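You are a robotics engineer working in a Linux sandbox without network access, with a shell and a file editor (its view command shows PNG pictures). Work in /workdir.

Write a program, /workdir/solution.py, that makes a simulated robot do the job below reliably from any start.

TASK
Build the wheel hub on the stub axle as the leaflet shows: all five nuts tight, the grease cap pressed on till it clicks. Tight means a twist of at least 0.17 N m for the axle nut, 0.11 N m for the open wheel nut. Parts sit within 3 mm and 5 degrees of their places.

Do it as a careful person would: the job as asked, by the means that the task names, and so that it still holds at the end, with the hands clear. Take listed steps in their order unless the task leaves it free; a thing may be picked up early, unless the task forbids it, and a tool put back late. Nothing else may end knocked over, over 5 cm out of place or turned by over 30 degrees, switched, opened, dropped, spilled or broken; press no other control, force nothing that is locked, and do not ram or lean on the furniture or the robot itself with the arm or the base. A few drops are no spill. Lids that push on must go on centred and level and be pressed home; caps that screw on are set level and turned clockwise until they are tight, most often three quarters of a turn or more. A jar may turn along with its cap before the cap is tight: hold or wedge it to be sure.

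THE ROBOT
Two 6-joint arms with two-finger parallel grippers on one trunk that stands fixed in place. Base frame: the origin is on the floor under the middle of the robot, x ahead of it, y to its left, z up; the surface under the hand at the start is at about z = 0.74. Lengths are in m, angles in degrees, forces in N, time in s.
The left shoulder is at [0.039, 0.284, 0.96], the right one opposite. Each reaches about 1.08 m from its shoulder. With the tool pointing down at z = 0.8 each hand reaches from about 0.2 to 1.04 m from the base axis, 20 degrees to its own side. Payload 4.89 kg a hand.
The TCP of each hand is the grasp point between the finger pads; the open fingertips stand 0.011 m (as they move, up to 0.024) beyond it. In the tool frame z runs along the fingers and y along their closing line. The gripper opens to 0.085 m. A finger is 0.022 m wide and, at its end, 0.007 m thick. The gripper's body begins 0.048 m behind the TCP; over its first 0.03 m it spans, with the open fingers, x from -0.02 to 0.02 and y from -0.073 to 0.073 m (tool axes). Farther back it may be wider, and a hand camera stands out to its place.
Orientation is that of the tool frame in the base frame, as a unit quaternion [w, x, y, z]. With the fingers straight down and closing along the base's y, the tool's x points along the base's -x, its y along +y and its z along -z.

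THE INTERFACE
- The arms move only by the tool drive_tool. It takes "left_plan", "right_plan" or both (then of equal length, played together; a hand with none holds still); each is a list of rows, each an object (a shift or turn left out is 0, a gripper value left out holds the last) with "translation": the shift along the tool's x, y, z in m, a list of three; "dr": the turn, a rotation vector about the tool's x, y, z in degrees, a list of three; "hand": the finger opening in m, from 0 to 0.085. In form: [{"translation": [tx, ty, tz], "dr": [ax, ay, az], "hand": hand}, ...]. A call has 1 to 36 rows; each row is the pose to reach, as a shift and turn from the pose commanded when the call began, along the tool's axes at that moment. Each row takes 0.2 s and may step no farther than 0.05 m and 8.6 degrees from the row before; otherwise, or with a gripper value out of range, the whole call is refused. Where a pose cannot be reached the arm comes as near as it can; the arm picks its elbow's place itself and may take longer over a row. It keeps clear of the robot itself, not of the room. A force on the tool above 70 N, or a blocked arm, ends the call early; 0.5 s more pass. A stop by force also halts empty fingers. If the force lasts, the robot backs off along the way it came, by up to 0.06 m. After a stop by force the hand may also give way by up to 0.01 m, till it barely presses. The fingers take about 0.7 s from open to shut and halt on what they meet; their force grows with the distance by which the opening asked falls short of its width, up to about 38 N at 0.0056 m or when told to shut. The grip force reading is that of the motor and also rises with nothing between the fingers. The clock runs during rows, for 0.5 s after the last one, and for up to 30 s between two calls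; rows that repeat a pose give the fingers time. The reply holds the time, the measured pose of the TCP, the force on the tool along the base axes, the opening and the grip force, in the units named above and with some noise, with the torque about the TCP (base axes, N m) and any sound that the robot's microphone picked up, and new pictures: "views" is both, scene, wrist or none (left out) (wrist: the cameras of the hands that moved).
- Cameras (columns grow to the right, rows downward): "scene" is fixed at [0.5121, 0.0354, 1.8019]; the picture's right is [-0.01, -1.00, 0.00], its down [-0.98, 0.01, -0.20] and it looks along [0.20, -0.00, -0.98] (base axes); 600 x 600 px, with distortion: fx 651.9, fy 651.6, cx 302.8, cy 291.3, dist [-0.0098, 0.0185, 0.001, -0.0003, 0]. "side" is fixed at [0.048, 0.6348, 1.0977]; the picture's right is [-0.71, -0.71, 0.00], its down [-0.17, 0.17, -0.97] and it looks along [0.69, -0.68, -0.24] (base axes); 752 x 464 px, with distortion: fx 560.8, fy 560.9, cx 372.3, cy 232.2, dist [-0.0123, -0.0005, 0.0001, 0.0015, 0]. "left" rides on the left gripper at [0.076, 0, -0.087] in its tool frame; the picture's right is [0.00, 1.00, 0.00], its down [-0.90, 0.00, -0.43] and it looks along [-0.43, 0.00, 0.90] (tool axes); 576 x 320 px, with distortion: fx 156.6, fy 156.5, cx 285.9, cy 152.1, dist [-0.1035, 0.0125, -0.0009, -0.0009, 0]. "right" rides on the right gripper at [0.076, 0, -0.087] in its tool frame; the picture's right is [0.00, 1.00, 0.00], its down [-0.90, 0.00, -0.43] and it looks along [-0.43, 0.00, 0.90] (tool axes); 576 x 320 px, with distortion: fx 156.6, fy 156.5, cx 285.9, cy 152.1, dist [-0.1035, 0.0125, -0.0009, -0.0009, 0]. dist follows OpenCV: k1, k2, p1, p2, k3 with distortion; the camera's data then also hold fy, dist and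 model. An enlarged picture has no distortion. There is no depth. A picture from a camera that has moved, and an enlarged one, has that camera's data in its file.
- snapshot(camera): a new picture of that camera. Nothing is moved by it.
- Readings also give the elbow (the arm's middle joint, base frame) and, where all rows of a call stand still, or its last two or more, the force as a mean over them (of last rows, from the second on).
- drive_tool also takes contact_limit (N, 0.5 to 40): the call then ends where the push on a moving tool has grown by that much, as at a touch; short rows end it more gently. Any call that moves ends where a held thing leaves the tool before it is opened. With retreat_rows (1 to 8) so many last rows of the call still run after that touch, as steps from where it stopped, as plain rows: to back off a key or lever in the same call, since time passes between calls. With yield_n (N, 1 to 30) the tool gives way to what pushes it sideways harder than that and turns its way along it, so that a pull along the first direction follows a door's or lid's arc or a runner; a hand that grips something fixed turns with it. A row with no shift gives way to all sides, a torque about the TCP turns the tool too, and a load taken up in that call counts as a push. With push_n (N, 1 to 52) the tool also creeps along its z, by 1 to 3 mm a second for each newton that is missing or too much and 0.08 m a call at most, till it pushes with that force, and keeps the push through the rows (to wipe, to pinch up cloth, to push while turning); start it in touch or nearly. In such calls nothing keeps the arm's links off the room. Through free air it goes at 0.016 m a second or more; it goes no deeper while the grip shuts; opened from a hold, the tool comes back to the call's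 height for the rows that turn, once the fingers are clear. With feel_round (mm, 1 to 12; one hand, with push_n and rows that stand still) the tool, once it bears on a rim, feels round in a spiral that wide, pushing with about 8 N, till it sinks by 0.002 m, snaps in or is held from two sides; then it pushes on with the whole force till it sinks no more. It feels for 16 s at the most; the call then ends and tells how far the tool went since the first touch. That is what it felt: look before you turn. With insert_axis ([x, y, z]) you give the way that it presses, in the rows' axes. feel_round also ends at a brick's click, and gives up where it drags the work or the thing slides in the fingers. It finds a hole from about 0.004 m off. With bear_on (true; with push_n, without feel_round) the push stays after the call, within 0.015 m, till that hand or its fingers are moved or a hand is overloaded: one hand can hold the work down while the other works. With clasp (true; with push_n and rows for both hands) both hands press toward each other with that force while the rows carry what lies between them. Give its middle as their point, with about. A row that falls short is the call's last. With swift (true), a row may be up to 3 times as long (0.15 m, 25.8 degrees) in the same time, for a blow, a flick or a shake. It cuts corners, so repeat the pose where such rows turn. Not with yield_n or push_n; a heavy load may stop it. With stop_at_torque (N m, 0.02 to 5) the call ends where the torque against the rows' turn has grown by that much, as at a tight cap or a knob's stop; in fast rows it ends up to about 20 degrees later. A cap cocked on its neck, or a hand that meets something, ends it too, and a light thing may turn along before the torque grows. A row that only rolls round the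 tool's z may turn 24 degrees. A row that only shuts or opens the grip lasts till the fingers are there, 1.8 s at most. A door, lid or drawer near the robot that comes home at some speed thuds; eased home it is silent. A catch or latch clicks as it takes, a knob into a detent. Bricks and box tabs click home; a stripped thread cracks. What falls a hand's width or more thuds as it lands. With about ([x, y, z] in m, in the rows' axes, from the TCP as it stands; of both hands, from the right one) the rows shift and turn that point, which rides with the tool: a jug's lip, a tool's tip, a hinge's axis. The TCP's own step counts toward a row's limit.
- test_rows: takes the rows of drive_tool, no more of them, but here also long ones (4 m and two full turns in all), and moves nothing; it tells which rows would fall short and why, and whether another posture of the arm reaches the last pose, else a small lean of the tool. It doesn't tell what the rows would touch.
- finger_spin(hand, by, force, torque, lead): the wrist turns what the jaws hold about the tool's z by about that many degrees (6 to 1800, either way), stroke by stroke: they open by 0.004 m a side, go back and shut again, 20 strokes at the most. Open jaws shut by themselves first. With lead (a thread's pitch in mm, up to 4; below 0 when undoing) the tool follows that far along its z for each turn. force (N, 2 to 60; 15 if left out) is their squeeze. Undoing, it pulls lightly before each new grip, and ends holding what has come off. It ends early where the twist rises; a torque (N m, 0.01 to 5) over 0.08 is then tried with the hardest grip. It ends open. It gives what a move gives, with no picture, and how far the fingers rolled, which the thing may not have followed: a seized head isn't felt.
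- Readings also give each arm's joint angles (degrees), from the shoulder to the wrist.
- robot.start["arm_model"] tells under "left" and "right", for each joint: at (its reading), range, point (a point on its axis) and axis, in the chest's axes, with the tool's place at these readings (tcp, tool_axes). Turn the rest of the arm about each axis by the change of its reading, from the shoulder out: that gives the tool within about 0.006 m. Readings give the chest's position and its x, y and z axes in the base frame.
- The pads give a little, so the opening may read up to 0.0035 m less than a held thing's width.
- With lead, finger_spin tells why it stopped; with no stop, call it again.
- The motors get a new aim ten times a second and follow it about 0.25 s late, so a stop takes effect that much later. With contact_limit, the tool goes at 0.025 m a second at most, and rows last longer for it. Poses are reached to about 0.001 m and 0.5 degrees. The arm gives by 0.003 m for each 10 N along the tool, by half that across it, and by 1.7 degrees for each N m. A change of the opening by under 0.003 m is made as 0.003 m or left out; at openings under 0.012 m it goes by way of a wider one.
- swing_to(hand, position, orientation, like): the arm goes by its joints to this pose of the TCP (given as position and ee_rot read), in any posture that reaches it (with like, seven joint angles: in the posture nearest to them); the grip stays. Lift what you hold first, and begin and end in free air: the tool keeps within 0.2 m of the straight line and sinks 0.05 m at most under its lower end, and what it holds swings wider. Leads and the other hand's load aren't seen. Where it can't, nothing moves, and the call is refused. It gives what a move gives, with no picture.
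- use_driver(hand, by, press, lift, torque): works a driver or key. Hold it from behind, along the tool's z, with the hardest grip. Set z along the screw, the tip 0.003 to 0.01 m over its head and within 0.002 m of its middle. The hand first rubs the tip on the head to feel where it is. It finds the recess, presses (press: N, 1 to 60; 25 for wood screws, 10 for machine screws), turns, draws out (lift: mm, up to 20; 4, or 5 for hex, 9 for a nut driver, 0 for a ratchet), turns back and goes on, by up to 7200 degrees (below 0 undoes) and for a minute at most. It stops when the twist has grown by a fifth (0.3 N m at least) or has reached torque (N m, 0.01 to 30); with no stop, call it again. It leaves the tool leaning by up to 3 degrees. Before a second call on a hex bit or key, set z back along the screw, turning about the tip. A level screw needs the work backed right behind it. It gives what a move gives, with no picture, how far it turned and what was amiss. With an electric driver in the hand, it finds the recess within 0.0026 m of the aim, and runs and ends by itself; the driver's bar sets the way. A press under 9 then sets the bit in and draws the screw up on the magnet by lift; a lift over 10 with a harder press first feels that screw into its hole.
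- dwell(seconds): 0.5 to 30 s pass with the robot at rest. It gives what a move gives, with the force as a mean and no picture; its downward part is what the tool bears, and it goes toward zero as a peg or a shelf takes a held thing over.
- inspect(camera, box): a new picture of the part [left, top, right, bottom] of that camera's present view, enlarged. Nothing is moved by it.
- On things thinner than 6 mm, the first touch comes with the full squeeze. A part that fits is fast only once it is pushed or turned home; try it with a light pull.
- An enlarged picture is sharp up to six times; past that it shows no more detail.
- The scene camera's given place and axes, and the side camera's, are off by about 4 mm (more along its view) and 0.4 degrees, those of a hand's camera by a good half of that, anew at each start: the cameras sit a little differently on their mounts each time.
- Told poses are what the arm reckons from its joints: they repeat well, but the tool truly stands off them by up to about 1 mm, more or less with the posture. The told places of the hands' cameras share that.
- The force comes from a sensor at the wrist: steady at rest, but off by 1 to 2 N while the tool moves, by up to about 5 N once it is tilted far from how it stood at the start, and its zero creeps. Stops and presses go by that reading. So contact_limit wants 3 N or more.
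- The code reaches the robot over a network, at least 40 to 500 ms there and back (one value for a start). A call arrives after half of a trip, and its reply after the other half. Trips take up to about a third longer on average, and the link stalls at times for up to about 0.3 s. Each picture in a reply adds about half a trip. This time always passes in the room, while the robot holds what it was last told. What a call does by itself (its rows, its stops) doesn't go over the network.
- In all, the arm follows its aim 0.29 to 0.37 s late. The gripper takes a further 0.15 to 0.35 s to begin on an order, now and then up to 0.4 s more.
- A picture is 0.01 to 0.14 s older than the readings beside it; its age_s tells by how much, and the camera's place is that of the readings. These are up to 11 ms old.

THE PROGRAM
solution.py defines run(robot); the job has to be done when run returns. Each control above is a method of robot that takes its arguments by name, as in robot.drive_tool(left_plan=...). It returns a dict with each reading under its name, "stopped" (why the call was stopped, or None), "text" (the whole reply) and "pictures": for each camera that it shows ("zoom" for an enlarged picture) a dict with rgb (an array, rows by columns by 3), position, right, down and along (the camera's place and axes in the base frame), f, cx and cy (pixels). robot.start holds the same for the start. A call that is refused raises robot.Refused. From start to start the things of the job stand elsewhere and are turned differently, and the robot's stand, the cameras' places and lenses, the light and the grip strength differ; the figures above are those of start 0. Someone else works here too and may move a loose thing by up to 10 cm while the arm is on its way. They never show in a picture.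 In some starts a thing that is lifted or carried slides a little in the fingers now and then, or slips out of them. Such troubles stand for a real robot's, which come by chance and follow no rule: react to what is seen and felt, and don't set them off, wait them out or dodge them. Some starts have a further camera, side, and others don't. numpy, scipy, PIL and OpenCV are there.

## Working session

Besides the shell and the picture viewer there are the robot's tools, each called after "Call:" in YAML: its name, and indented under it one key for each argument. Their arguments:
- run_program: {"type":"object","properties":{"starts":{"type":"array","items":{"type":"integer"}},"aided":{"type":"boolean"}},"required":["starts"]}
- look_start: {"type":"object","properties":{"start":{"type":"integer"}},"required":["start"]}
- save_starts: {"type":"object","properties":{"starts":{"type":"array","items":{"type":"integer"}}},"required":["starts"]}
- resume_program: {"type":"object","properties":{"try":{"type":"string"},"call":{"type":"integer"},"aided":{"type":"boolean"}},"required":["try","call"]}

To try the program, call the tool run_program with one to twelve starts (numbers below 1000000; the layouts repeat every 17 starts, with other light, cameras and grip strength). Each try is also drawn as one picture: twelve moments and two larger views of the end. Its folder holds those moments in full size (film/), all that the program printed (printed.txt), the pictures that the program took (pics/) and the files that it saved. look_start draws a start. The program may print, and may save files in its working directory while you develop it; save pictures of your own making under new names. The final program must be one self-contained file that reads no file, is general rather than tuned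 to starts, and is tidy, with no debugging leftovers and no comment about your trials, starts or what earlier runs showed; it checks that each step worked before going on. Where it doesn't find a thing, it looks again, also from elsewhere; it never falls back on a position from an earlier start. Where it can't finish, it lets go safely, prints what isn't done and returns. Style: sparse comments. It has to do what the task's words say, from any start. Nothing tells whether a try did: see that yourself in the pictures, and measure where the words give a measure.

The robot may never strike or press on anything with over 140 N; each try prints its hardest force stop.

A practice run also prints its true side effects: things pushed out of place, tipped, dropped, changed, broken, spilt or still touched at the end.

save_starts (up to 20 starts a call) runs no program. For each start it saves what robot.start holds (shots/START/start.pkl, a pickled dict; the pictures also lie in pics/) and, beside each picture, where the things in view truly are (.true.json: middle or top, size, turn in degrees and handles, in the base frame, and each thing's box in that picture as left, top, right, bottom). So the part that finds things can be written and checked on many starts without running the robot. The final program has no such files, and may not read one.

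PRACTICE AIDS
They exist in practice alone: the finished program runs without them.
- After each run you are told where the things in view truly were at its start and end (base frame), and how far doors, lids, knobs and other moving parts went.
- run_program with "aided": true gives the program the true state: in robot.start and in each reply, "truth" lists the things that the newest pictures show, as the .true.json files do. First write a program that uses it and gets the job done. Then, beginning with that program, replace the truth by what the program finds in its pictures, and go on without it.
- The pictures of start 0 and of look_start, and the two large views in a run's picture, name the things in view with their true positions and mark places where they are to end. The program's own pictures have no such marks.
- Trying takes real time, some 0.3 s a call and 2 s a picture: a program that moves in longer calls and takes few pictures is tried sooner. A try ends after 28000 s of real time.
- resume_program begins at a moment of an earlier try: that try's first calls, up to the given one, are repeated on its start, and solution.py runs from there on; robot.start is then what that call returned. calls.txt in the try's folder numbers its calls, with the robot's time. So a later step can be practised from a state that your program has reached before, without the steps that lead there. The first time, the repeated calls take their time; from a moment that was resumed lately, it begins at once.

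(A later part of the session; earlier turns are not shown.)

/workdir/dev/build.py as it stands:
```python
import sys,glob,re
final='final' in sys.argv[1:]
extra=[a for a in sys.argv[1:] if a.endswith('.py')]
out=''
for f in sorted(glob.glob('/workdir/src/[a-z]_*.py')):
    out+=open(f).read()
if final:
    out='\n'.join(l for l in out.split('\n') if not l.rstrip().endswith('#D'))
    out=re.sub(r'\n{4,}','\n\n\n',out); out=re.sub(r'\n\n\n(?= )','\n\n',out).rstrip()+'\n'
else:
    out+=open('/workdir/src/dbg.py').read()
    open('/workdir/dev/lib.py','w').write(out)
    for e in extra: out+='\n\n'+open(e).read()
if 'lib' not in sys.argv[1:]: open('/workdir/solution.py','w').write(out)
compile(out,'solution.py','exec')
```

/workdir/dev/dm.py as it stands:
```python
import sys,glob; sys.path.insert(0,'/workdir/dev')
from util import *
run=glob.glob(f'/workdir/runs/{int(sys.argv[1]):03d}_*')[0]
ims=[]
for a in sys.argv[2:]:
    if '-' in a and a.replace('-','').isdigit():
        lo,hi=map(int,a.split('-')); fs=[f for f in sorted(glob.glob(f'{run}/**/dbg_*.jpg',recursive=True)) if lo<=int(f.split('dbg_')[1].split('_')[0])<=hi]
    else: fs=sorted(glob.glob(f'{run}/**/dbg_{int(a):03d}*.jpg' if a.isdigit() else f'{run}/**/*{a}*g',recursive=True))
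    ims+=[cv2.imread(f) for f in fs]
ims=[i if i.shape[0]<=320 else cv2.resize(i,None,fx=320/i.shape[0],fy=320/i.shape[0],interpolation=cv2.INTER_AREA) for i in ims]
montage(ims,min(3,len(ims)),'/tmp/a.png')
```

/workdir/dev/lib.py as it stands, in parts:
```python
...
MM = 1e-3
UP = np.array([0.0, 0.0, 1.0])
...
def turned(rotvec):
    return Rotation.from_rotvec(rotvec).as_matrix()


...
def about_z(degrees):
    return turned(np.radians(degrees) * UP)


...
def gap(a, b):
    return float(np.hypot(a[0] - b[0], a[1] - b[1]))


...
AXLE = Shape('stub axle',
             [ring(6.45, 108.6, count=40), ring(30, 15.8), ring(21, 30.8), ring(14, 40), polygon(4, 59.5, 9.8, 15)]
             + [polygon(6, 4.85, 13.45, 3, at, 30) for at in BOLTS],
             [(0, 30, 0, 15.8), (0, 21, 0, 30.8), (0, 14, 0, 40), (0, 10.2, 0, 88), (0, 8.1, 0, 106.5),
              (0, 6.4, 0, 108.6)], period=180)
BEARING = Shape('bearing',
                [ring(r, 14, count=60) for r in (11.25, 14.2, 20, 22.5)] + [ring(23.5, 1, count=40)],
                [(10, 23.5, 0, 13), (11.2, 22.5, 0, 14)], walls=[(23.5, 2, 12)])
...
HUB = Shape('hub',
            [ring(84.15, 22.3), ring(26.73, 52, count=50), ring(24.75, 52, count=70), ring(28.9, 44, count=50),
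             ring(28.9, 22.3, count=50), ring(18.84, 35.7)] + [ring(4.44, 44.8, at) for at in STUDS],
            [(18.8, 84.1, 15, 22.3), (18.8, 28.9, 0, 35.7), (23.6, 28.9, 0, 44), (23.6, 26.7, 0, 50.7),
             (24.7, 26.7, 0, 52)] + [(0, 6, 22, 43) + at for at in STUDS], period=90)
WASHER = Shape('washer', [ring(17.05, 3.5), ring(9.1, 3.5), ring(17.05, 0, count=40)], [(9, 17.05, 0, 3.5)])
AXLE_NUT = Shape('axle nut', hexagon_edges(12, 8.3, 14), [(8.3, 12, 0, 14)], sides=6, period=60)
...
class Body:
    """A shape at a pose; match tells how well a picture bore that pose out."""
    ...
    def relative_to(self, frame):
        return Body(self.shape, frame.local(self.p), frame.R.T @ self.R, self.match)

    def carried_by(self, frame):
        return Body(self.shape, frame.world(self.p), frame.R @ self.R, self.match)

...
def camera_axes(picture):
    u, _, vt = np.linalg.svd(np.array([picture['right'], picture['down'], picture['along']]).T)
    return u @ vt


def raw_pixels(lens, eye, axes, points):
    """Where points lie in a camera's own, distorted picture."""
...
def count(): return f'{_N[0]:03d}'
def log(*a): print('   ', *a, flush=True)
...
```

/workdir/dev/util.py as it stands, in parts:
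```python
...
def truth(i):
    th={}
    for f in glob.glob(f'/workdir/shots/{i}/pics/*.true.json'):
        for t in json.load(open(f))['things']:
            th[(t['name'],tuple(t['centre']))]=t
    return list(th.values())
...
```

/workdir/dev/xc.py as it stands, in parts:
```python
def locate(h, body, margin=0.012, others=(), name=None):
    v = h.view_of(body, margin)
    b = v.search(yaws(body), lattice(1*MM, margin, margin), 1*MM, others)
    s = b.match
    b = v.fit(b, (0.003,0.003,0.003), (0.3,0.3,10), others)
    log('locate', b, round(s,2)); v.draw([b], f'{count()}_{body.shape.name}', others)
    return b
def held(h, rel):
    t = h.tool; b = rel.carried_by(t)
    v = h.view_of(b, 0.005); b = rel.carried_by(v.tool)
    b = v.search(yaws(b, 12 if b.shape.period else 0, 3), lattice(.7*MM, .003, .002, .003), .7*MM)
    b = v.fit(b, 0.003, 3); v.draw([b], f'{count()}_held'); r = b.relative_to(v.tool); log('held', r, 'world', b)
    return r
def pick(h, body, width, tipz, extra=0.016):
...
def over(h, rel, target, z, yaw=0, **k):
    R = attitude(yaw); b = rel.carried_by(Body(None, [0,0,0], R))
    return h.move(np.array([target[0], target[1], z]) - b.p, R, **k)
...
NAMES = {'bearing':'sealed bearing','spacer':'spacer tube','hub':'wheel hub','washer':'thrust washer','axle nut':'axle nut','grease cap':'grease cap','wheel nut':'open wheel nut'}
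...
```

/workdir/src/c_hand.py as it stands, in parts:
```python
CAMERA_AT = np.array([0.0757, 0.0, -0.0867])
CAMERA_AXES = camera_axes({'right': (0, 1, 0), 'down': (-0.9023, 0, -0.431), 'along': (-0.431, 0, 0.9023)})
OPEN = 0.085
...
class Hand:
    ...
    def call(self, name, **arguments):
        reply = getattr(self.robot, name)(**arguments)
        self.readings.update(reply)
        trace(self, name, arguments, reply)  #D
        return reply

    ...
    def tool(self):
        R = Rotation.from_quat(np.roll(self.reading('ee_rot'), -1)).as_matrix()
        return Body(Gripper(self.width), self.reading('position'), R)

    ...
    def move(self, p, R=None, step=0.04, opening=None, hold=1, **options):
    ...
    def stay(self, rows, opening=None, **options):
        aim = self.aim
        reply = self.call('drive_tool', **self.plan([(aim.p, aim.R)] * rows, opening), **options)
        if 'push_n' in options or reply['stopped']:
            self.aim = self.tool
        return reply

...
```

```bash
cd /workdir && grep -n "" runs/006_start0/printed.txt | sed -n '44,72p' | cut -c1-260; echo ...; tail -14 runs/006_start0/printed.txt | cut -c1-400; tail -5 runs/006_start0/calls.txt | cut -c1-600; python3 dev/dm.py 6 50 56 59 66 67 130
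```

```text
44:[41] 62.2 L dwell   {'seconds': 0.5} [721.1  99.8 826.3] yaw -0.0 [ 0. -0.] F [ 0.  -0.7  1.2] T [0.09 0.01 0.01] w 27.6 g 37.8 
45:    bottom at <spacer [721.2  99.7 794.2] yaw 0.0 lean [-0.4 -0.2] m 0.99>
46:[42] 63.5 L drive_ n1 h40  [721.   99.8 826.3] yaw 0.0 [ 0. -0.] F [-0.  -0.6  1.1] T [ 0.08 -0.04  0.01] w 40.4 g 0.0 
47:[43] 65.5 L drive_ n6   [721.2  99.5 890.2] yaw -0.0 [ 0. -0.] F [-0.2 -0.8 -0.5] T [ 0.12 -0.04  0.  ] w 40.4 g 0.1 
48:[44] 67.1 L drive_ n1 h85  [721.2  99.5 890.1] yaw -0.0 [ 0. -0.] F [-0.3 -0.8 -0.3] T [ 0.14 -0.03  0.  ] w 84.8 g 0.0 
49:    locate <spacer [721.4  99.4 794.3] yaw 0.4 lean [-0.  -0.1] m 0.95> 0.51
50:    [('sealed bearing', [0.72, 0.1, 0.787], -77.0, 0, [0.78, 0.794]), ('spacer tube', [0.72, 0.1, 0.805], 158.0, 0, [0.794, 0.816])]
51:[47] 68.6 L drive_ n2   [721.   99.7 899.9] yaw -0.0 [ 0. -0.] F [ 0.  -0.3  0. ] T [0.05 0.01 0.  ] w 84.8 g 0.1 
52:[48] 70.9 L drive_ n8 h85  [659.1 341.  899.9] yaw 0.0 [-0.1 -0. ] F [ 0.1 -1.4 -0.1] T [ 0.21 -0.01  0.02] w 84.8 g 0.0 
53:[49] 72.3 L drive_ n3   [659.  341.1 832. ] yaw 0.0 [ 0. -0.] F [-0.2 -0.8  0.4] T [ 0.13 -0.03  0.01] w 84.8 g 0.1 
54:    locate <hub [659.9 341.1 740.3] yaw 27.5 lean [-0.  -0.2] m 0.88> 0.72
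55:[51] 74.1 L drive_ n3 h74  [660.1 340.9 831.9] yaw 0.0 [ 0. -0.] F [ 0.6 -0.4  0.2] T [ 0.05  0.08 -0.01] w 74.0 g 0.1 
56:[52] 76.9 L drive_ n10  {'contact_limit': 8} [660.3 340.8 789.3] yaw 0.0 [ 0. -0.] F [-0.2 -0.6  0.3] T [ 0.09 -0.04  0.  ] w 74.0 g 0.1 
57:[53] 79.1 L drive_ n1 h0  [660.4 340.8 789.3] yaw -0.1 [ 0. -0.] F [-0.4 -0.7  0.6] T [-0.11  0.02  0.02] w 57.6 g 38.5 
58:[54] 80.3 L drive_ n2   [660.3 340.8 789.3] yaw -0.1 [-0.  -0.1] F [-0.3 -0.5  0.8] T [-0.18 -0.05  0.01] w 57.6 g 38.0 
59:    grip <hub [ 0.5  0.3 49. ] yaw 152.4 lean [ 0. -0.] m 0.88>
60:[55] 81.9 L drive_ n4   [660.  341.2 819.2] yaw -0.0 [ 0. -0.] F [ 0.1 -0.5 -6.4] T [ 0.09 -0.01  0.  ] w 57.6 g 37.8 
61:    held <hub [ 0.3 -0.3 48.8] yaw 152.4 lean [ 0.1 -0.4] m 0.90> world <hub [659.7 340.9 770.4] yaw 27.5 lean [-0.1 -0.4] m 0.90>
62:[57] 83.5 L drive_ n4   [660.  341.1 923.8] yaw 0.0 [ 0. -0.] F [ 0.2  0.3 -1.3] T [-0.02  0.03  0.01] w 43.6 g 1.8 stopped in row 4 (left hand): the held thing left the tool; the commanded pose is now the measured one
63:[58] 86.0 L drive_ n8   [721.   99.6 923.6] yaw 0.0 [0.  0.1] F [ 0.  -0.1  0.7] T [0.   0.01 0.01] w 0.0 g 28.5 
64:    held <hub [ 4.1  1.7 51.7] yaw 158.0 lean [ 0.1 -0.3] m 0.24> world <hub [716.8 101.3 871.9] yaw 21.9 lean [-0.1 -0.2] m 0.24>
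65:[60] 87.8 L drive_ n4   [724.9  97.5 903.9] yaw -0.0 [0.  0.1] F [-0.1 -0.7  0.8] T [ 0.11 -0.02  0.  ] w 0.0 g 28.3 
66:[61] 90.6 L drive_ n20  {'contact_limit': 8} [725.1  97.7 871.9] yaw 0.0 [0.  0.1] F [-0.1 -0.7  1.4] T [0.11 0.05 0.03] w 0.0 g 28.2 stopped in row 11 (left hand): the force on the tool changed by as much as was asked; the commanded pose now lies on the ro
67:[62] 91.7 L dwell   {'seconds': 0.5} [725.   97.7 871.9] yaw 0.0 [0.  0.1] F [ 0.3 -0.5  0.6] T [0.07 0.03 0.01] w 0.0 g 28.2 
68:    bottom at <hub [720.8  99.4 820.2] yaw 22.0 lean [-0.1 -0.1] m 0.24>
69:[63] 93.5 L drive_ n1 h70  [725.   97.7 871.9] yaw 0.0 [0.  0.1] F [ 0.3 -0.5  0.5] T [0.09 0.04 0.01] w 70.4 g 0.1 
70:[64] 94.9 L drive_ n3   [724.9  97.3 889.8] yaw 0.0 [0.  0.1] F [ 0.  -1.3  0.1] T [ 0.2   0.01 -0.02] w 70.4 g 0.0 
71:[65] 96.2 L drive_ n1 h85  [724.9  97.3 889.8] yaw 0.0 [0.  0.1] F [-0.2 -1.5 -0. ] T [ 0.22 -0.01  0.  ] w 85.3 g 0.0 
72:    locate <hub [715.9  99.2 777.8] yaw 10.7 lean [0. 0.] m 0.31> 0.21
...
[118] 166.8 L drive_ n5   [765.1 -19.7 798.3] yaw 23.5 [ 0.  -0.1] F [-0.4 -1.9 -0.8] T [ 0.28 -0.06  0.  ] w 24.0 g 37.8 
    held <axle nut [ 0.3  0.  28.1] yaw -149.8 lean [ 0.4 -0.3] m 0.95> world <axle nut [764.9 -19.8 770.2] yaw -6.6 lean [-0.2 -0.5] m 0.95>
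[120] 168.5 L drive_ n4   [765.2 -19.8 903.3] yaw 0.2 [-0.1  0.3] F [ 0.3 -1.7 -1. ] T [0.25 0.05 0.01] w 24.0 g 38.0 
[121] 170.3 L drive_ n5   [721.5  99.1 903.2] yaw 0.3 [0.1 0.1] F [ 0.6 -1.2 -0.2] T [0.18 0.07 0.02] w 24.0 g 37.6 
    held <axle nut [ 0.2 -0.  28.1] yaw -149.9 lean [ 0.4 -0.4] m 1.00> world <axle nut [721.3  99.1 875.1] yaw -29.9 lean [-0.3 -0.3] m 1.00>
[123] 172.0 L drive_ n4   [721.6  99.1 880.3] yaw 0.3 [0.1 0.1] F [ 0.2 -1.2  0.3] T [0.17 0.03 0.02] w 24.0 g 37.8 
[124] 174.9 L drive_ n19  {'contact_limit': 5} [720.9  99.6 871. ] yaw 0.3 [0.2 0.1] F [-0.8 -0.9  0.5] T [0.19 0.   0.02] w 24.0 g 37.8 stopped in row 11 (left hand): the force on the tool changed by as much as was asked; the commanded pose now lies on the row's line, as far along as the tool got
[125] 176.0 L dwell   {'seconds': 0.5} [720.9  99.6 871. ] yaw 0.2 [0.2 0.2] F [-2.4 -0.7  0.6] T [0.16 0.04 0.03] w 24.0 g 38.0 
    bottom at <axle nut [720.6  99.7 842.9] yaw -29.9 lean [-0.2 -0.1] m 1.00>
    [('sealed bearing', [0.72, 0.1, 0.787], -77.0, 0, [0.78, 0.794]), ('sealed bearing', [0.72, 0.1, 0.823], 84.0, 0, [0.816, 0.83]), ('spacer tube', [0.72, 0.1, 0.805], 158.0, 0, [0.794, 0.816]), ('thrust washer', [0.721, 0.1, 0.832], -114.0, 0, [0.83, 0.833]), ('axle nut', [0.72, 0.1, 0.849], -150.0, 0, [0.842, 0.856])]
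[127] 229.6 L finger   {'hand': 'left', 'by': 720, 'lead': 1.5, 'torque': 0.25} [720.3  99.3 868. ] yaw 0.5 [ 0.8 -0.2] F [ 0.1 -1.1 -0.3] T [0.13 0.02 0.02] w 36.0 g 0.0 fingers rolled: 720.0 | strokes: 6
    [('sealed bearing', [0.72, 0.1, 0.787], -77.0, 0, [0.78, 0.794]), ('sealed bearing', [0.72, 0.1, 0.823], 84.0, 0, [0.816, 0.83]), ('spacer tube', [0.72, 0.1, 0.805], 158.0, 0, [0.794, 0.816]), ('thrust washer', [0.721, 0.1, 0.832], -114.0, 0, [0.83, 0.833]), ('axle nut', [0.72, 0.1, 0.846], -150.0, 0, [0.839, 0.853])]
[129] 298.6 L finger   {'hand': 'left', 'by': 1800, 'lead': 1.5, 'torque': 0.25} [719.9  99.8 863.4] yaw -169.3 [ 0.3 -1. ] F [-0.7 -0.5  0.1] T [ 0.08 -0.11  0.01] w 36.0 g 0.0 fingers rolled: 1070.0 | strokes: 7
    [('sealed bearing', [0.72, 0.1, 0.787], -77.0, 0, [0.78, 0.794]), ('sealed bearing', [0.72, 0.1, 0.823], 84.0, 0, [0.816, 0.83]), ('spacer tube', [0.72, 0.1, 0.805], 158.0, 0, [0.794, 0.816]), ('thrust washer', [0.721, 0.1, 0.832], -114.0, 0, [0.83, 0.833]), ('axle nut', [0.72, 0.1, 0.842], -139.0, 0, [0.835, 0.849])]
126 176.1 s inspect
127 229.6 s finger_spin
128 229.7 s inspect
129 298.6 s finger_spin
130 298.7 s inspect
```

View /tmp/a.png

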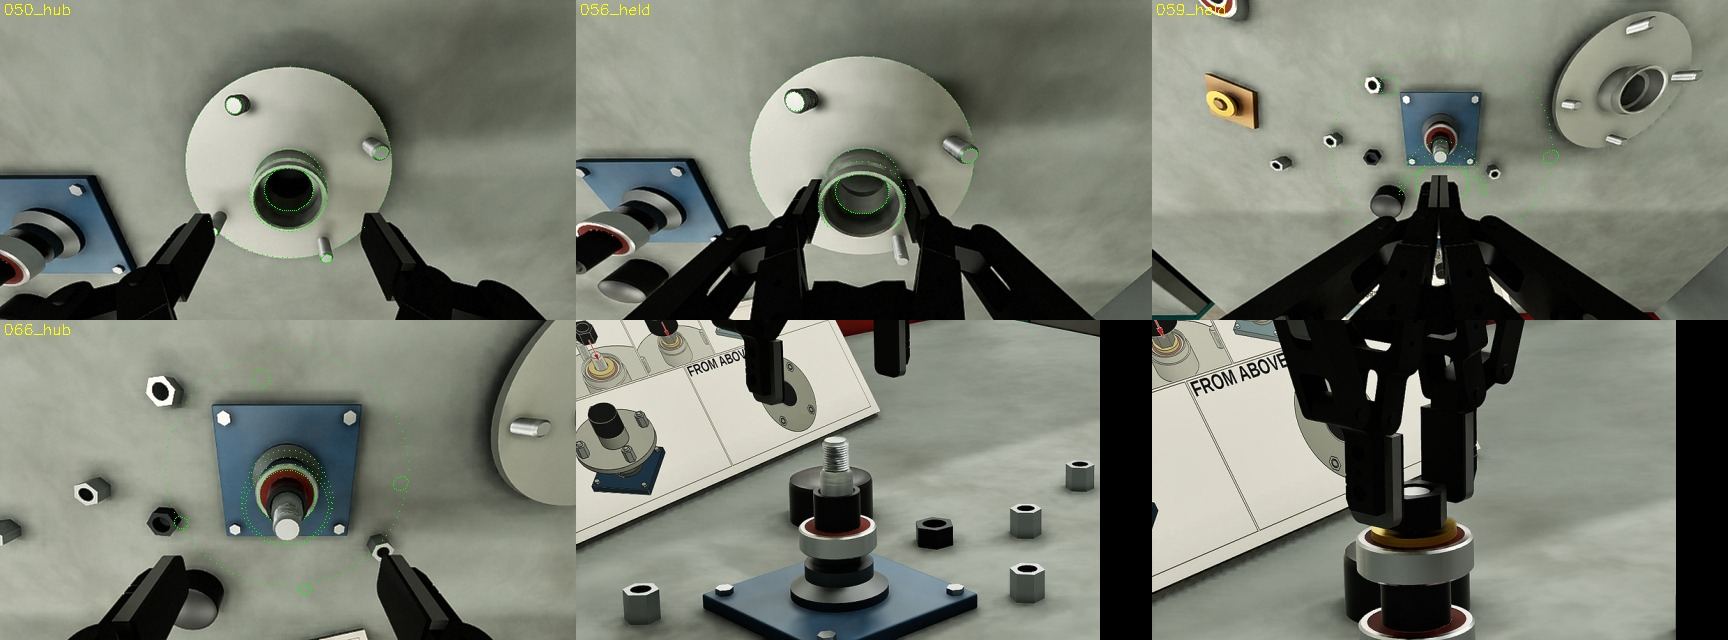

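```bash
cd /workdir && head -8 runs/006_start0/printed.txt | cut -c1-300; grep -n "" runs/006_start0/printed.txt | sed -n '73,135p' | grep -E "locate|grip|held" | cut -c1-200; cat > dev/x2.py <<'EOF'
def side(L, P, k=60):
    lens = L.sidelens
    u = raw_pixels(lens, lens['position'], camera_axes(lens), np.array([P]))[0]
    r = L.call('inspect', camera='side', box=[int(u[0]-k*1.6), int(u[1]-k), int(u[0]+k*1.6), int(u[1]+k)])
    cv2.imwrite(f'dbg_{count()}_side.jpg', r['pictures']['zoom']['rgb'][:, :, ::-1])
    log([(t['name'], t['centre'], t['yaw'], t['tilt'], t['foot_top_z']) for t in r.get('truth', []) if gap(t['centre'], P) < 0.09])

def run(robot):
    rd = dict(robot.start); L = Hand(robot, rd, 'left')
    L.sidelens = robot.snapshot(camera='side')['pictures']['side']
    T = {'sealed bearing': [None, np.array(B2)], 'thrust washer': [np.array(WA)], 'axle nut': [np.array([.765,-.02,.74])]}
    L.mount = Body(None, CAMERA_AT + np.array(MP) * MM, turned(np.radians(MR)) @ CAMERA_AXES)
    ax = Body(AXLE, AX); Z = ax.p[2]
    on = [ax]
    rel = Body(HUB, [.6599, .3411, .7403], about_z(27.5)).relative_to(L.tool)
    L.move(L.tool.p + UP * 0.03, step=0.01)
    rel = held(L, rel)
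    for shape, i, w, tipz, seat, down in [(HUB, 0, .058, .030, .039, .034), (BEARING, 1, .047, .008, .076, .078), (WASHER, 0, .034, -.001, .09, .088)]:
        if shape is not HUB: rel = pick(L, Body(shape, T[NAMES[shape.name]][i]), w, tipz)
        t = L.tool; over(L, rel, rel.carried_by(t).p, 0.865, 0, step=0.012)
        if L.width < w - 0.005: return
        over(L, rel, ax.p, 0.865, step=0.02); rel = held(L, rel)
        over(L, rel, ax.p, 0.852, step=0.01)
        over(L, rel, ax.p, Z + down, step=0.004, contact_limit=8); L.call('dwell', seconds=.5)
        log('bottom at', rel.carried_by(L.tool)); side(L, ax.p + UP * 0.08)
        b = rel.carried_by(L.tool)
        L.stay(1, w + 0.012); t = L.tool; L.move([t.p[0], t.p[1], 0.89], step=0.015); L.stay(1, OPEN)
        on.append(locate(L, Body(shape, ax.p + UP * seat, about_z(b.yaw)), 0.004, on)); side(L, ax.p + UP * 0.08)
EOF
python3 - <<'EOF'
import sys; sys.path.insert(0,'/workdir/dev')
from util import *
for t in truth(0): print(t['name'],t['centre'],t.get('foot_top_z'))
EOF
```

```text
    mount left [-5.65  2.15  5.79] [-0.13  0.04  0.13] 0.9913793103448276
[2] 3.4 R drive_ n12   [ 319.3 -549.2 1000. ] yaw 0.0 [ 0.1 -0. ] F [0.8 0.9 0.3] T [-0.13  0.11  0.01] w 85.3 g 0.0 
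[3] 6.2 L drive_ n10   [719.6 100.5 900. ] yaw -0.0 [ 0. -0.] F [-0.6 -0.8 -0.2] T [ 0.1  -0.07  0.  ] w 85.3 g 0.0 
    locate <stub axle [721.3  99.3 739.5] yaw -0.1 lean [-0.1 -0.1] m 0.97> 0.68
[5] 7.8 L drive_ n2   [719.7 100.7 900.1] yaw 0.0 [ 0. -0.] F [-0.5 -0.6  0. ] T [ 0.08 -0.06  0.01] w 85.3 g 0.1 
[6] 10.2 L drive_ n8 h85  [ 644.7 -130.7  900.3] yaw 0.0 [ 0. -0.] F [0.6 0.1 0. ] T [-0.01  0.08  0.  ] w 85.3 g 0.2 
[7] 11.8 L drive_ n4   [ 645.4 -130.5  793.8] yaw 0.0 [ 0. -0.] F [ 0.1 -0.4  0.7] T [0.07 0.01 0.  ] w 85.3 g 0.0 
    locate <bearing [ 645.6 -131.   739.6] yaw -0.1 lean [-0. -0.] m 0.97> 0.62
77:    locate <bearing [ 554.4 -160.3  739.4] yaw -0.0 lean [-0. -0.] m 0.97> 0.64
82:    grip <bearing [ 0.8  0.3 28.4] yaw -180.0 lean [0.  0.1] m 0.97>
84:    held <bearing [ 1. -0. 28.] yaw -180.0 lean [0.1 0. ] m 0.97> world <bearing [ 553.9 -160.2  769.4] yaw -0.1 lean [-0.1 -0.1] m 0.97>
87:    held <bearing [ 1.  -0.  27.9] yaw -180.0 lean [0.2 0. ] m 0.98> world <bearing [721.7  99.8 875.5] yaw -0.1 lean [-0.1 -0.1] m 0.98>
95:    locate <bearing [721.   99.6 815.6] yaw -0.0 lean [-0. -0.] m 0.94> 0.51
100:    locate <washer [ 675.4 -214.8  757.1] yaw -0.0 lean [-0. -0.] m 0.98> 0.6
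105:    grip <washer [ 0.3  0.3 22.9] yaw -180.0 lean [0.1 0.1] m 0.98>
107:    held <washer [ 0.3  0.1 22.9] yaw -180.0 lean [ 0.2 -0.1] m 0.98> world <washer [ 675.5 -215.1  787.6] yaw -0.1 lean [-0.1 -0.2] m 0.98>
110:    held <washer [ 0.2  0.1 22.9] yaw -180.0 lean [ 0.2 -0.1] m 0.94> world <washer [721.1  99.5 874. ] yaw -0.1 lean [-0.5 -0. ] m 0.94>
118:    locate <washer [721.6  99.4 830.1] yaw -0.0 lean [-0. -0.] m 0.93> 0.6
123:    locate <axle nut [764.8 -19.8 740.6] yaw -6.3 lean [-0. -0.] m 0.99> 0.47
128:    grip <axle nut [ 0.3  0.1 27.9] yaw -150.2 lean [-0.   0.1] m 0.99>
130:    held <axle nut [ 0.3  0.  28.1] yaw -149.8 lean [ 0.4 -0.3] m 0.95> world <axle nut [764.9 -19.8 770.2] yaw -6.6 lean [-0.2 -0.5] m 0.95>
133:    held <axle nut [ 0.2 -0.  28.1] yaw -149.9 lean [ 0.4 -0.4] m 1.00> world <axle nut [721.3  99.1 875.1] yaw -29.9 lean [-0.3 -0.3] m 1.00>
sealed bearing [0.645, -0.131, 0.747] [0.74, 0.754]
sealed bearing [0.553, -0.16, 0.747] [0.74, 0.754]
spacer tube [0.641, -0.058, 0.751] [0.74, 0.762]
wheel hub [0.659, 0.341, 0.766] [0.74, 0.792]
thrust washer [0.675, -0.215, 0.759] [0.757, 0.76]
axle nut [0.764, -0.02, 0.747] [0.74, 0.754]
grease cap [0.857, -0.003, 0.756] [0.74, 0.772]
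open wheel nut [0.732, -0.076, 0.749] [0.74, 0.759]
open wheel nut [0.793, 0.194, 0.749] [0.74, 0.759]
open wheel nut [0.651, 0.006, 0.749] [0.74, 0.759]
open wheel nut [0.774, -0.18, 0.749] [0.74, 0.759]
washer peg [0.675, -0.215, 0.751] [0.74, 0.763]
```

```bash
cd /workdir && sed -i '1i MP, MR, AX, B2, WA = [-5.65, 2.15, 5.79], [-0.13, 0.04, 0.13], [.7213, .0993, .7395], [.554, -.16, .74], [.675, -.215, .757]' dev/x2.py && python3 dev/build.py dev/xc.py dev/x2.py && sed -n 52,58p runs/006_start0/calls.txt
```

```text
52 76.9 s drive_tool
53 79.1 s drive_tool
54 80.3 s drive_tool
55 81.9 s drive_tool
56 82.0 s inspect
57 83.5 s drive_tool
58 86.0 s drive_tool
```

Call:
resume_program:
  try: "006_start0"
  call: 54
  aided: true

```text
start 0: the program ran to its end; ended at 85 s after 5 calls; force stops 0; side effects: none; picture: runs/007_start0/film.png
truly, at the start (base frame, m): sealed bearing middle [0.645, -0.131, 0.747], turned -77.0 degrees; sealed bearing middle [0.553, -0.16, 0.747], turned 85.0 degrees; spacer tube middle [0.641, -0.058, 0.751], turned 158.0 degrees; wheel hub middle [0.659, 0.341, 0.766], turned -17.0 degrees; thrust washer middle [0.675, -0.215, 0.759], turned -114.0 degrees; axle nut middle [0.764, -0.02, 0.747], turned -126.0 degrees; grease cap middle [0.857, -0.003, 0.756], turned 91.0 degrees; open wheel nut middle [0.732, -0.076, 0.749], turned 72.0 degrees; open wheel nut middle [0.793, 0.194, 0.749], turned -164.0 degrees; open wheel nut middle [0.651, 0.006, 0.749], turned -173.0 degrees; open wheel nut middle [0.774, -0.18, 0.749], turned 67.0 degrees; washer peg middle [0.675, -0.215, 0.751], turned -114.0 degrees
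truly, at the end (base frame, m): sealed bearing middle [0.72, 0.1, 0.787], turned -77.0 degrees; sealed bearing middle [0.553, -0.16, 0.747], turned 85.0 degrees; spacer tube middle [0.72, 0.1, 0.805], turned 158.0 degrees; wheel hub middle [0.659, 0.341, 0.766], turned -16.0 degrees; thrust washer middle [0.675, -0.215, 0.759], turned -114.0 degrees; axle nut middle [0.764, -0.02, 0.747], turned -126.0 degrees; grease cap middle [0.857, -0.003, 0.756], turned 91.0 degrees; open wheel nut middle [0.732, -0.076, 0.749], turned 72.0 degrees; open wheel nut middle [0.793, 0.194, 0.749], turned -164.0 degrees; open wheel nut middle [0.651, 0.006, 0.749], turned -173.0 degrees; open wheel nut middle [0.774, -0.18, 0.749], turned 67.0 degrees
[1] 82.3 L drive_ n5   [659.8 341.1 819.6] yaw -0.0 [ 0. -0.] F [ 0.8 -0.9 -7.6] T [0.14 0.12 0.01] w 57.6 g 38.2 
    held <hub [ 0.3 -0.2 48.8] yaw 152.4 lean [ 0.2 -0.3] m 0.91> world <hub [659.5 340.9 770.8] yaw 27.5 lean [-0.2 -0.3] m 0.91>
[3] 84.6 L drive_ n9   [659.9 341.3 893.7] yaw -0.0 [0.  0.1] F [ 0.1 -0.6 -0.2] T [0.09 0.03 0.  ] w 3.6 g 1.2 stopped in row 7 (left hand): the held thing left the tool; the commanded pose is now the measured one
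```

```bash
cd /workdir && python3 - <<'EOF'
s=open('dev/x2.py').read()
s=s.replace("        if L.width < w - 0.005: return\n","""        while L.width < w - 0.005:
            rel = pick(L, Body(shape, np.r_[L.tool.p[:2], Z]), w, tipz)
            t = L.tool; over(L, rel, rel.carried_by(t).p, 0.865, 0, step=0.012)
""")
s+='''
    pickle.dump([(b.p, b.R) for b in on], open('on.pkl', 'wb'))
    rel = pick(L, Body(AXLE_NUT, T['axle nut'][0]), .024, .004)
    t = L.tool; over(L, rel, rel.carried_by(t).p, 0.875, 0)
    over(L, rel, ax.p, 0.875); rel = held(L, rel)
    over(L, rel, ax.p, 0.852, step=0.01)
    over(L, rel, ax.p, 0.835, step=0.001, contact_limit=5); L.call('dwell', seconds=.5)
    log('bottom at', rel.carried_by(L.tool)); side(L, ax.p + UP * 0.11, 40)
    for k in range(4):
        r = L.call('finger_spin', hand='left', by=1800, lead=1.5, torque=0.25); L.aim = L.tool
        print({k: v for k, v in r.items() if not k.startswith(('right', 'pict', 'truth'))})
        side(L, ax.p + UP * 0.11, 40)
'''
open('dev/x2.py','w').write(s)
EOF
python3 dev/build.py dev/xc.py dev/x2.py
```

```text
(no output)
```

Call:
resume_program:
  try: "006_start0"
  call: 54
  aided: true

```text
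start 0: the program ran to its end; ended at 213 s after 96 calls; force stops 0; side effects: none; picture: runs/008_start0/film.png
truly, at the start (base frame, m): sealed bearing middle [0.645, -0.131, 0.747], turned -77.0 degrees; sealed bearing middle [0.553, -0.16, 0.747], turned 85.0 degrees; spacer tube middle [0.641, -0.058, 0.751], turned 158.0 degrees; wheel hub middle [0.659, 0.341, 0.766], turned -17.0 degrees; thrust washer middle [0.675, -0.215, 0.759], turned -114.0 degrees; axle nut middle [0.764, -0.02, 0.747], turned -126.0 degrees; grease cap middle [0.857, -0.003, 0.756], turned 91.0 degrees; open wheel nut middle [0.732, -0.076, 0.749], turned 72.0 degrees; open wheel nut middle [0.793, 0.194, 0.749], turned -164.0 degrees; open wheel nut middle [0.651, 0.006, 0.749], turned -173.0 degrees; open wheel nut middle [0.774, -0.18, 0.749], turned 67.0 degrees; washer peg middle [0.675, -0.215, 0.751], turned -114.0 degrees
truly, at the end (base frame, m): sealed bearing middle [0.72, 0.1, 0.787], turned -85.0 degrees; sealed bearing middle [0.72, 0.1, 0.823], turned 74.0 degrees; spacer tube middle [0.72, 0.1, 0.805], turned 149.0 degrees; wheel hub middle [0.72, 0.1, 0.806], turned -27.0 degrees; thrust washer middle [0.72, 0.1, 0.832], turned -124.0 degrees; axle nut middle [0.764, -0.02, 0.747], turned -126.0 degrees; grease cap middle [0.857, -0.003, 0.756], turned 91.0 degrees; open wheel nut middle [0.732, -0.076, 0.749], turned 72.0 degrees; open wheel nut middle [0.793, 0.194, 0.749], turned -164.0 degrees; open wheel nut middle [0.651, 0.006, 0.749], turned -173.0 degrees; open wheel nut middle [0.774, -0.18, 0.749], turned 67.0 degrees; washer peg middle [0.675, -0.215, 0.751], turned -114.0 degrees; leaflet middle [1.069, 0.023, 0.873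], turned -73.0 degrees
st position': [-0.0001, 0.0, 0.9601], 'chest axes': [[1.0, 0.0, 0.0], [0.0, 1.0, 0.0], [0.0, 0.0, 1.0]], 'fingers rolled': 0.0, 'strokes': 0}
    [('sealed bearing', [0.72, 0.1, 0.787], -85.0, 0, [0.78, 0.794]), ('sealed bearing', [0.72, 0.1, 0.823], 74.0, 0, [0.816, 0.83]), ('spacer tube', [0.72, 0.1, 0.805], 149.0, 0, [0.794, 0.816]), ('wheel hub', [0.72, 0.1, 0.806], -27.0, 0, [0.78, 0.832]), ('thrust washer', [0.72, 0.1, 0.832], -124.0, 0, [0.83, 0.834])]
[93] 213.1 L finger   {'hand': 'left', 'by': 1800, 'lead': 1.5, 'torque': 0.25} [722.7  90.7 877.9] yaw -0.2 [ 0. -0.] F [-0.9 -0.4 -0.1] T [ 0.06 -0.14  0.03] w 0.0 g 27.5 fingers rolled: 0.0 | strokes: 0 | stopped: the jaws are shut, and hold nothing
{'stopped': 'the jaws are shut, and hold nothing', 'text': 'time: 213.1\nleft_position: [0.7227, 0.0907, 0.8779]\nleft_ee_rot: [0.0, 0.002, 1.0, 0.0]\nleft_force: [-1.0, -0.4, 0.0]\nleft_mean force: [-0.94, -0.36, -0.14]\nleft_wrist_torque: [0.06, -0.14, 0.03]\nleft_grip_width: 0.0\nleft_gripper_force: 27.5\nleft_joint angles: [16.0, 39.9, 0.0, 75.2, 115.1, 90.0, 15.8]\nleft_elbow: [0.3201, 0.3379, 1.2861]\nright_position: [0.3196, -0.5494, 1.0004]\nright_ee_rot: [0.0, 0.0, 1.0, 0.0]\nright_force: [0.5, 0.3, 0.1]\nright_mean force: [0.52, 0.37, 0.11]\nright_wrist_torque: [-0.06, 0.06, 0.02]\nright_grip_width: 0.0853\nright_gripper_force: 0.0\nright_joint angles: [-54.0, -32.3, 0.0, 133.6, 101.3, 90.0, -54.0]\nright_elbow: [-0.068, -0.2321, 1.3191]\nchest position: [-0.0001, 0.0, 0.9601]\nchest axes: [[1.0, 0.0, 0.0], [0.0, 1.0, 0.0], [0.0, 0.0, 1.0]]\nfingers rolled: 0.0\nstrokes: 0\nstopped: the jaws are shut, and hold nothing', 'time': 213.1, 'left_position': [0.7227, 0.0907, 0.8779], 'left_ee_rot': [0.0, 0.002, 1.0, 0.0], 'left_force': [-1.0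, -0.4, 0.0], 'left_mean force': [-0.94, -0.36, -0.14], 'left_wrist_torque': [0.06, -0.14, 0.03], 'left_grip_width': 0.0, 'left_gripper_force': 27.5, 'left_joint angles': [16.0, 39.9, 0.0, 75.2, 115.1, 90.0, 15.8], 'left_elbow': [0.3201, 0.3379, 1.2861], 'chest position': [-0.0001, 0.0, 0.9601], 'chest axes': [[1.0, 0.0, 0.0], [0.0, 1.0, 0.0], [0.0, 0.0, 1.0]], 'fingers rolled': 0.0, 'strokes': 0}
    [('sealed bearing', [0.72, 0.1, 0.787], -85.0, 0, [0.78, 0.794]), ('sealed bearing', [0.72, 0.1, 0.823], 74.0, 0, [0.816, 0.83]), ('spacer tube', [0.72, 0.1, 0.805], 149.0, 0, [0.794, 0.816]), ('wheel hub', [0.72, 0.1, 0.806], -27.0, 0, [0.78, 0.832]), ('thrust washer', [0.72, 0.1, 0.832], -124.0, 0, [0.83, 0.834])]
```

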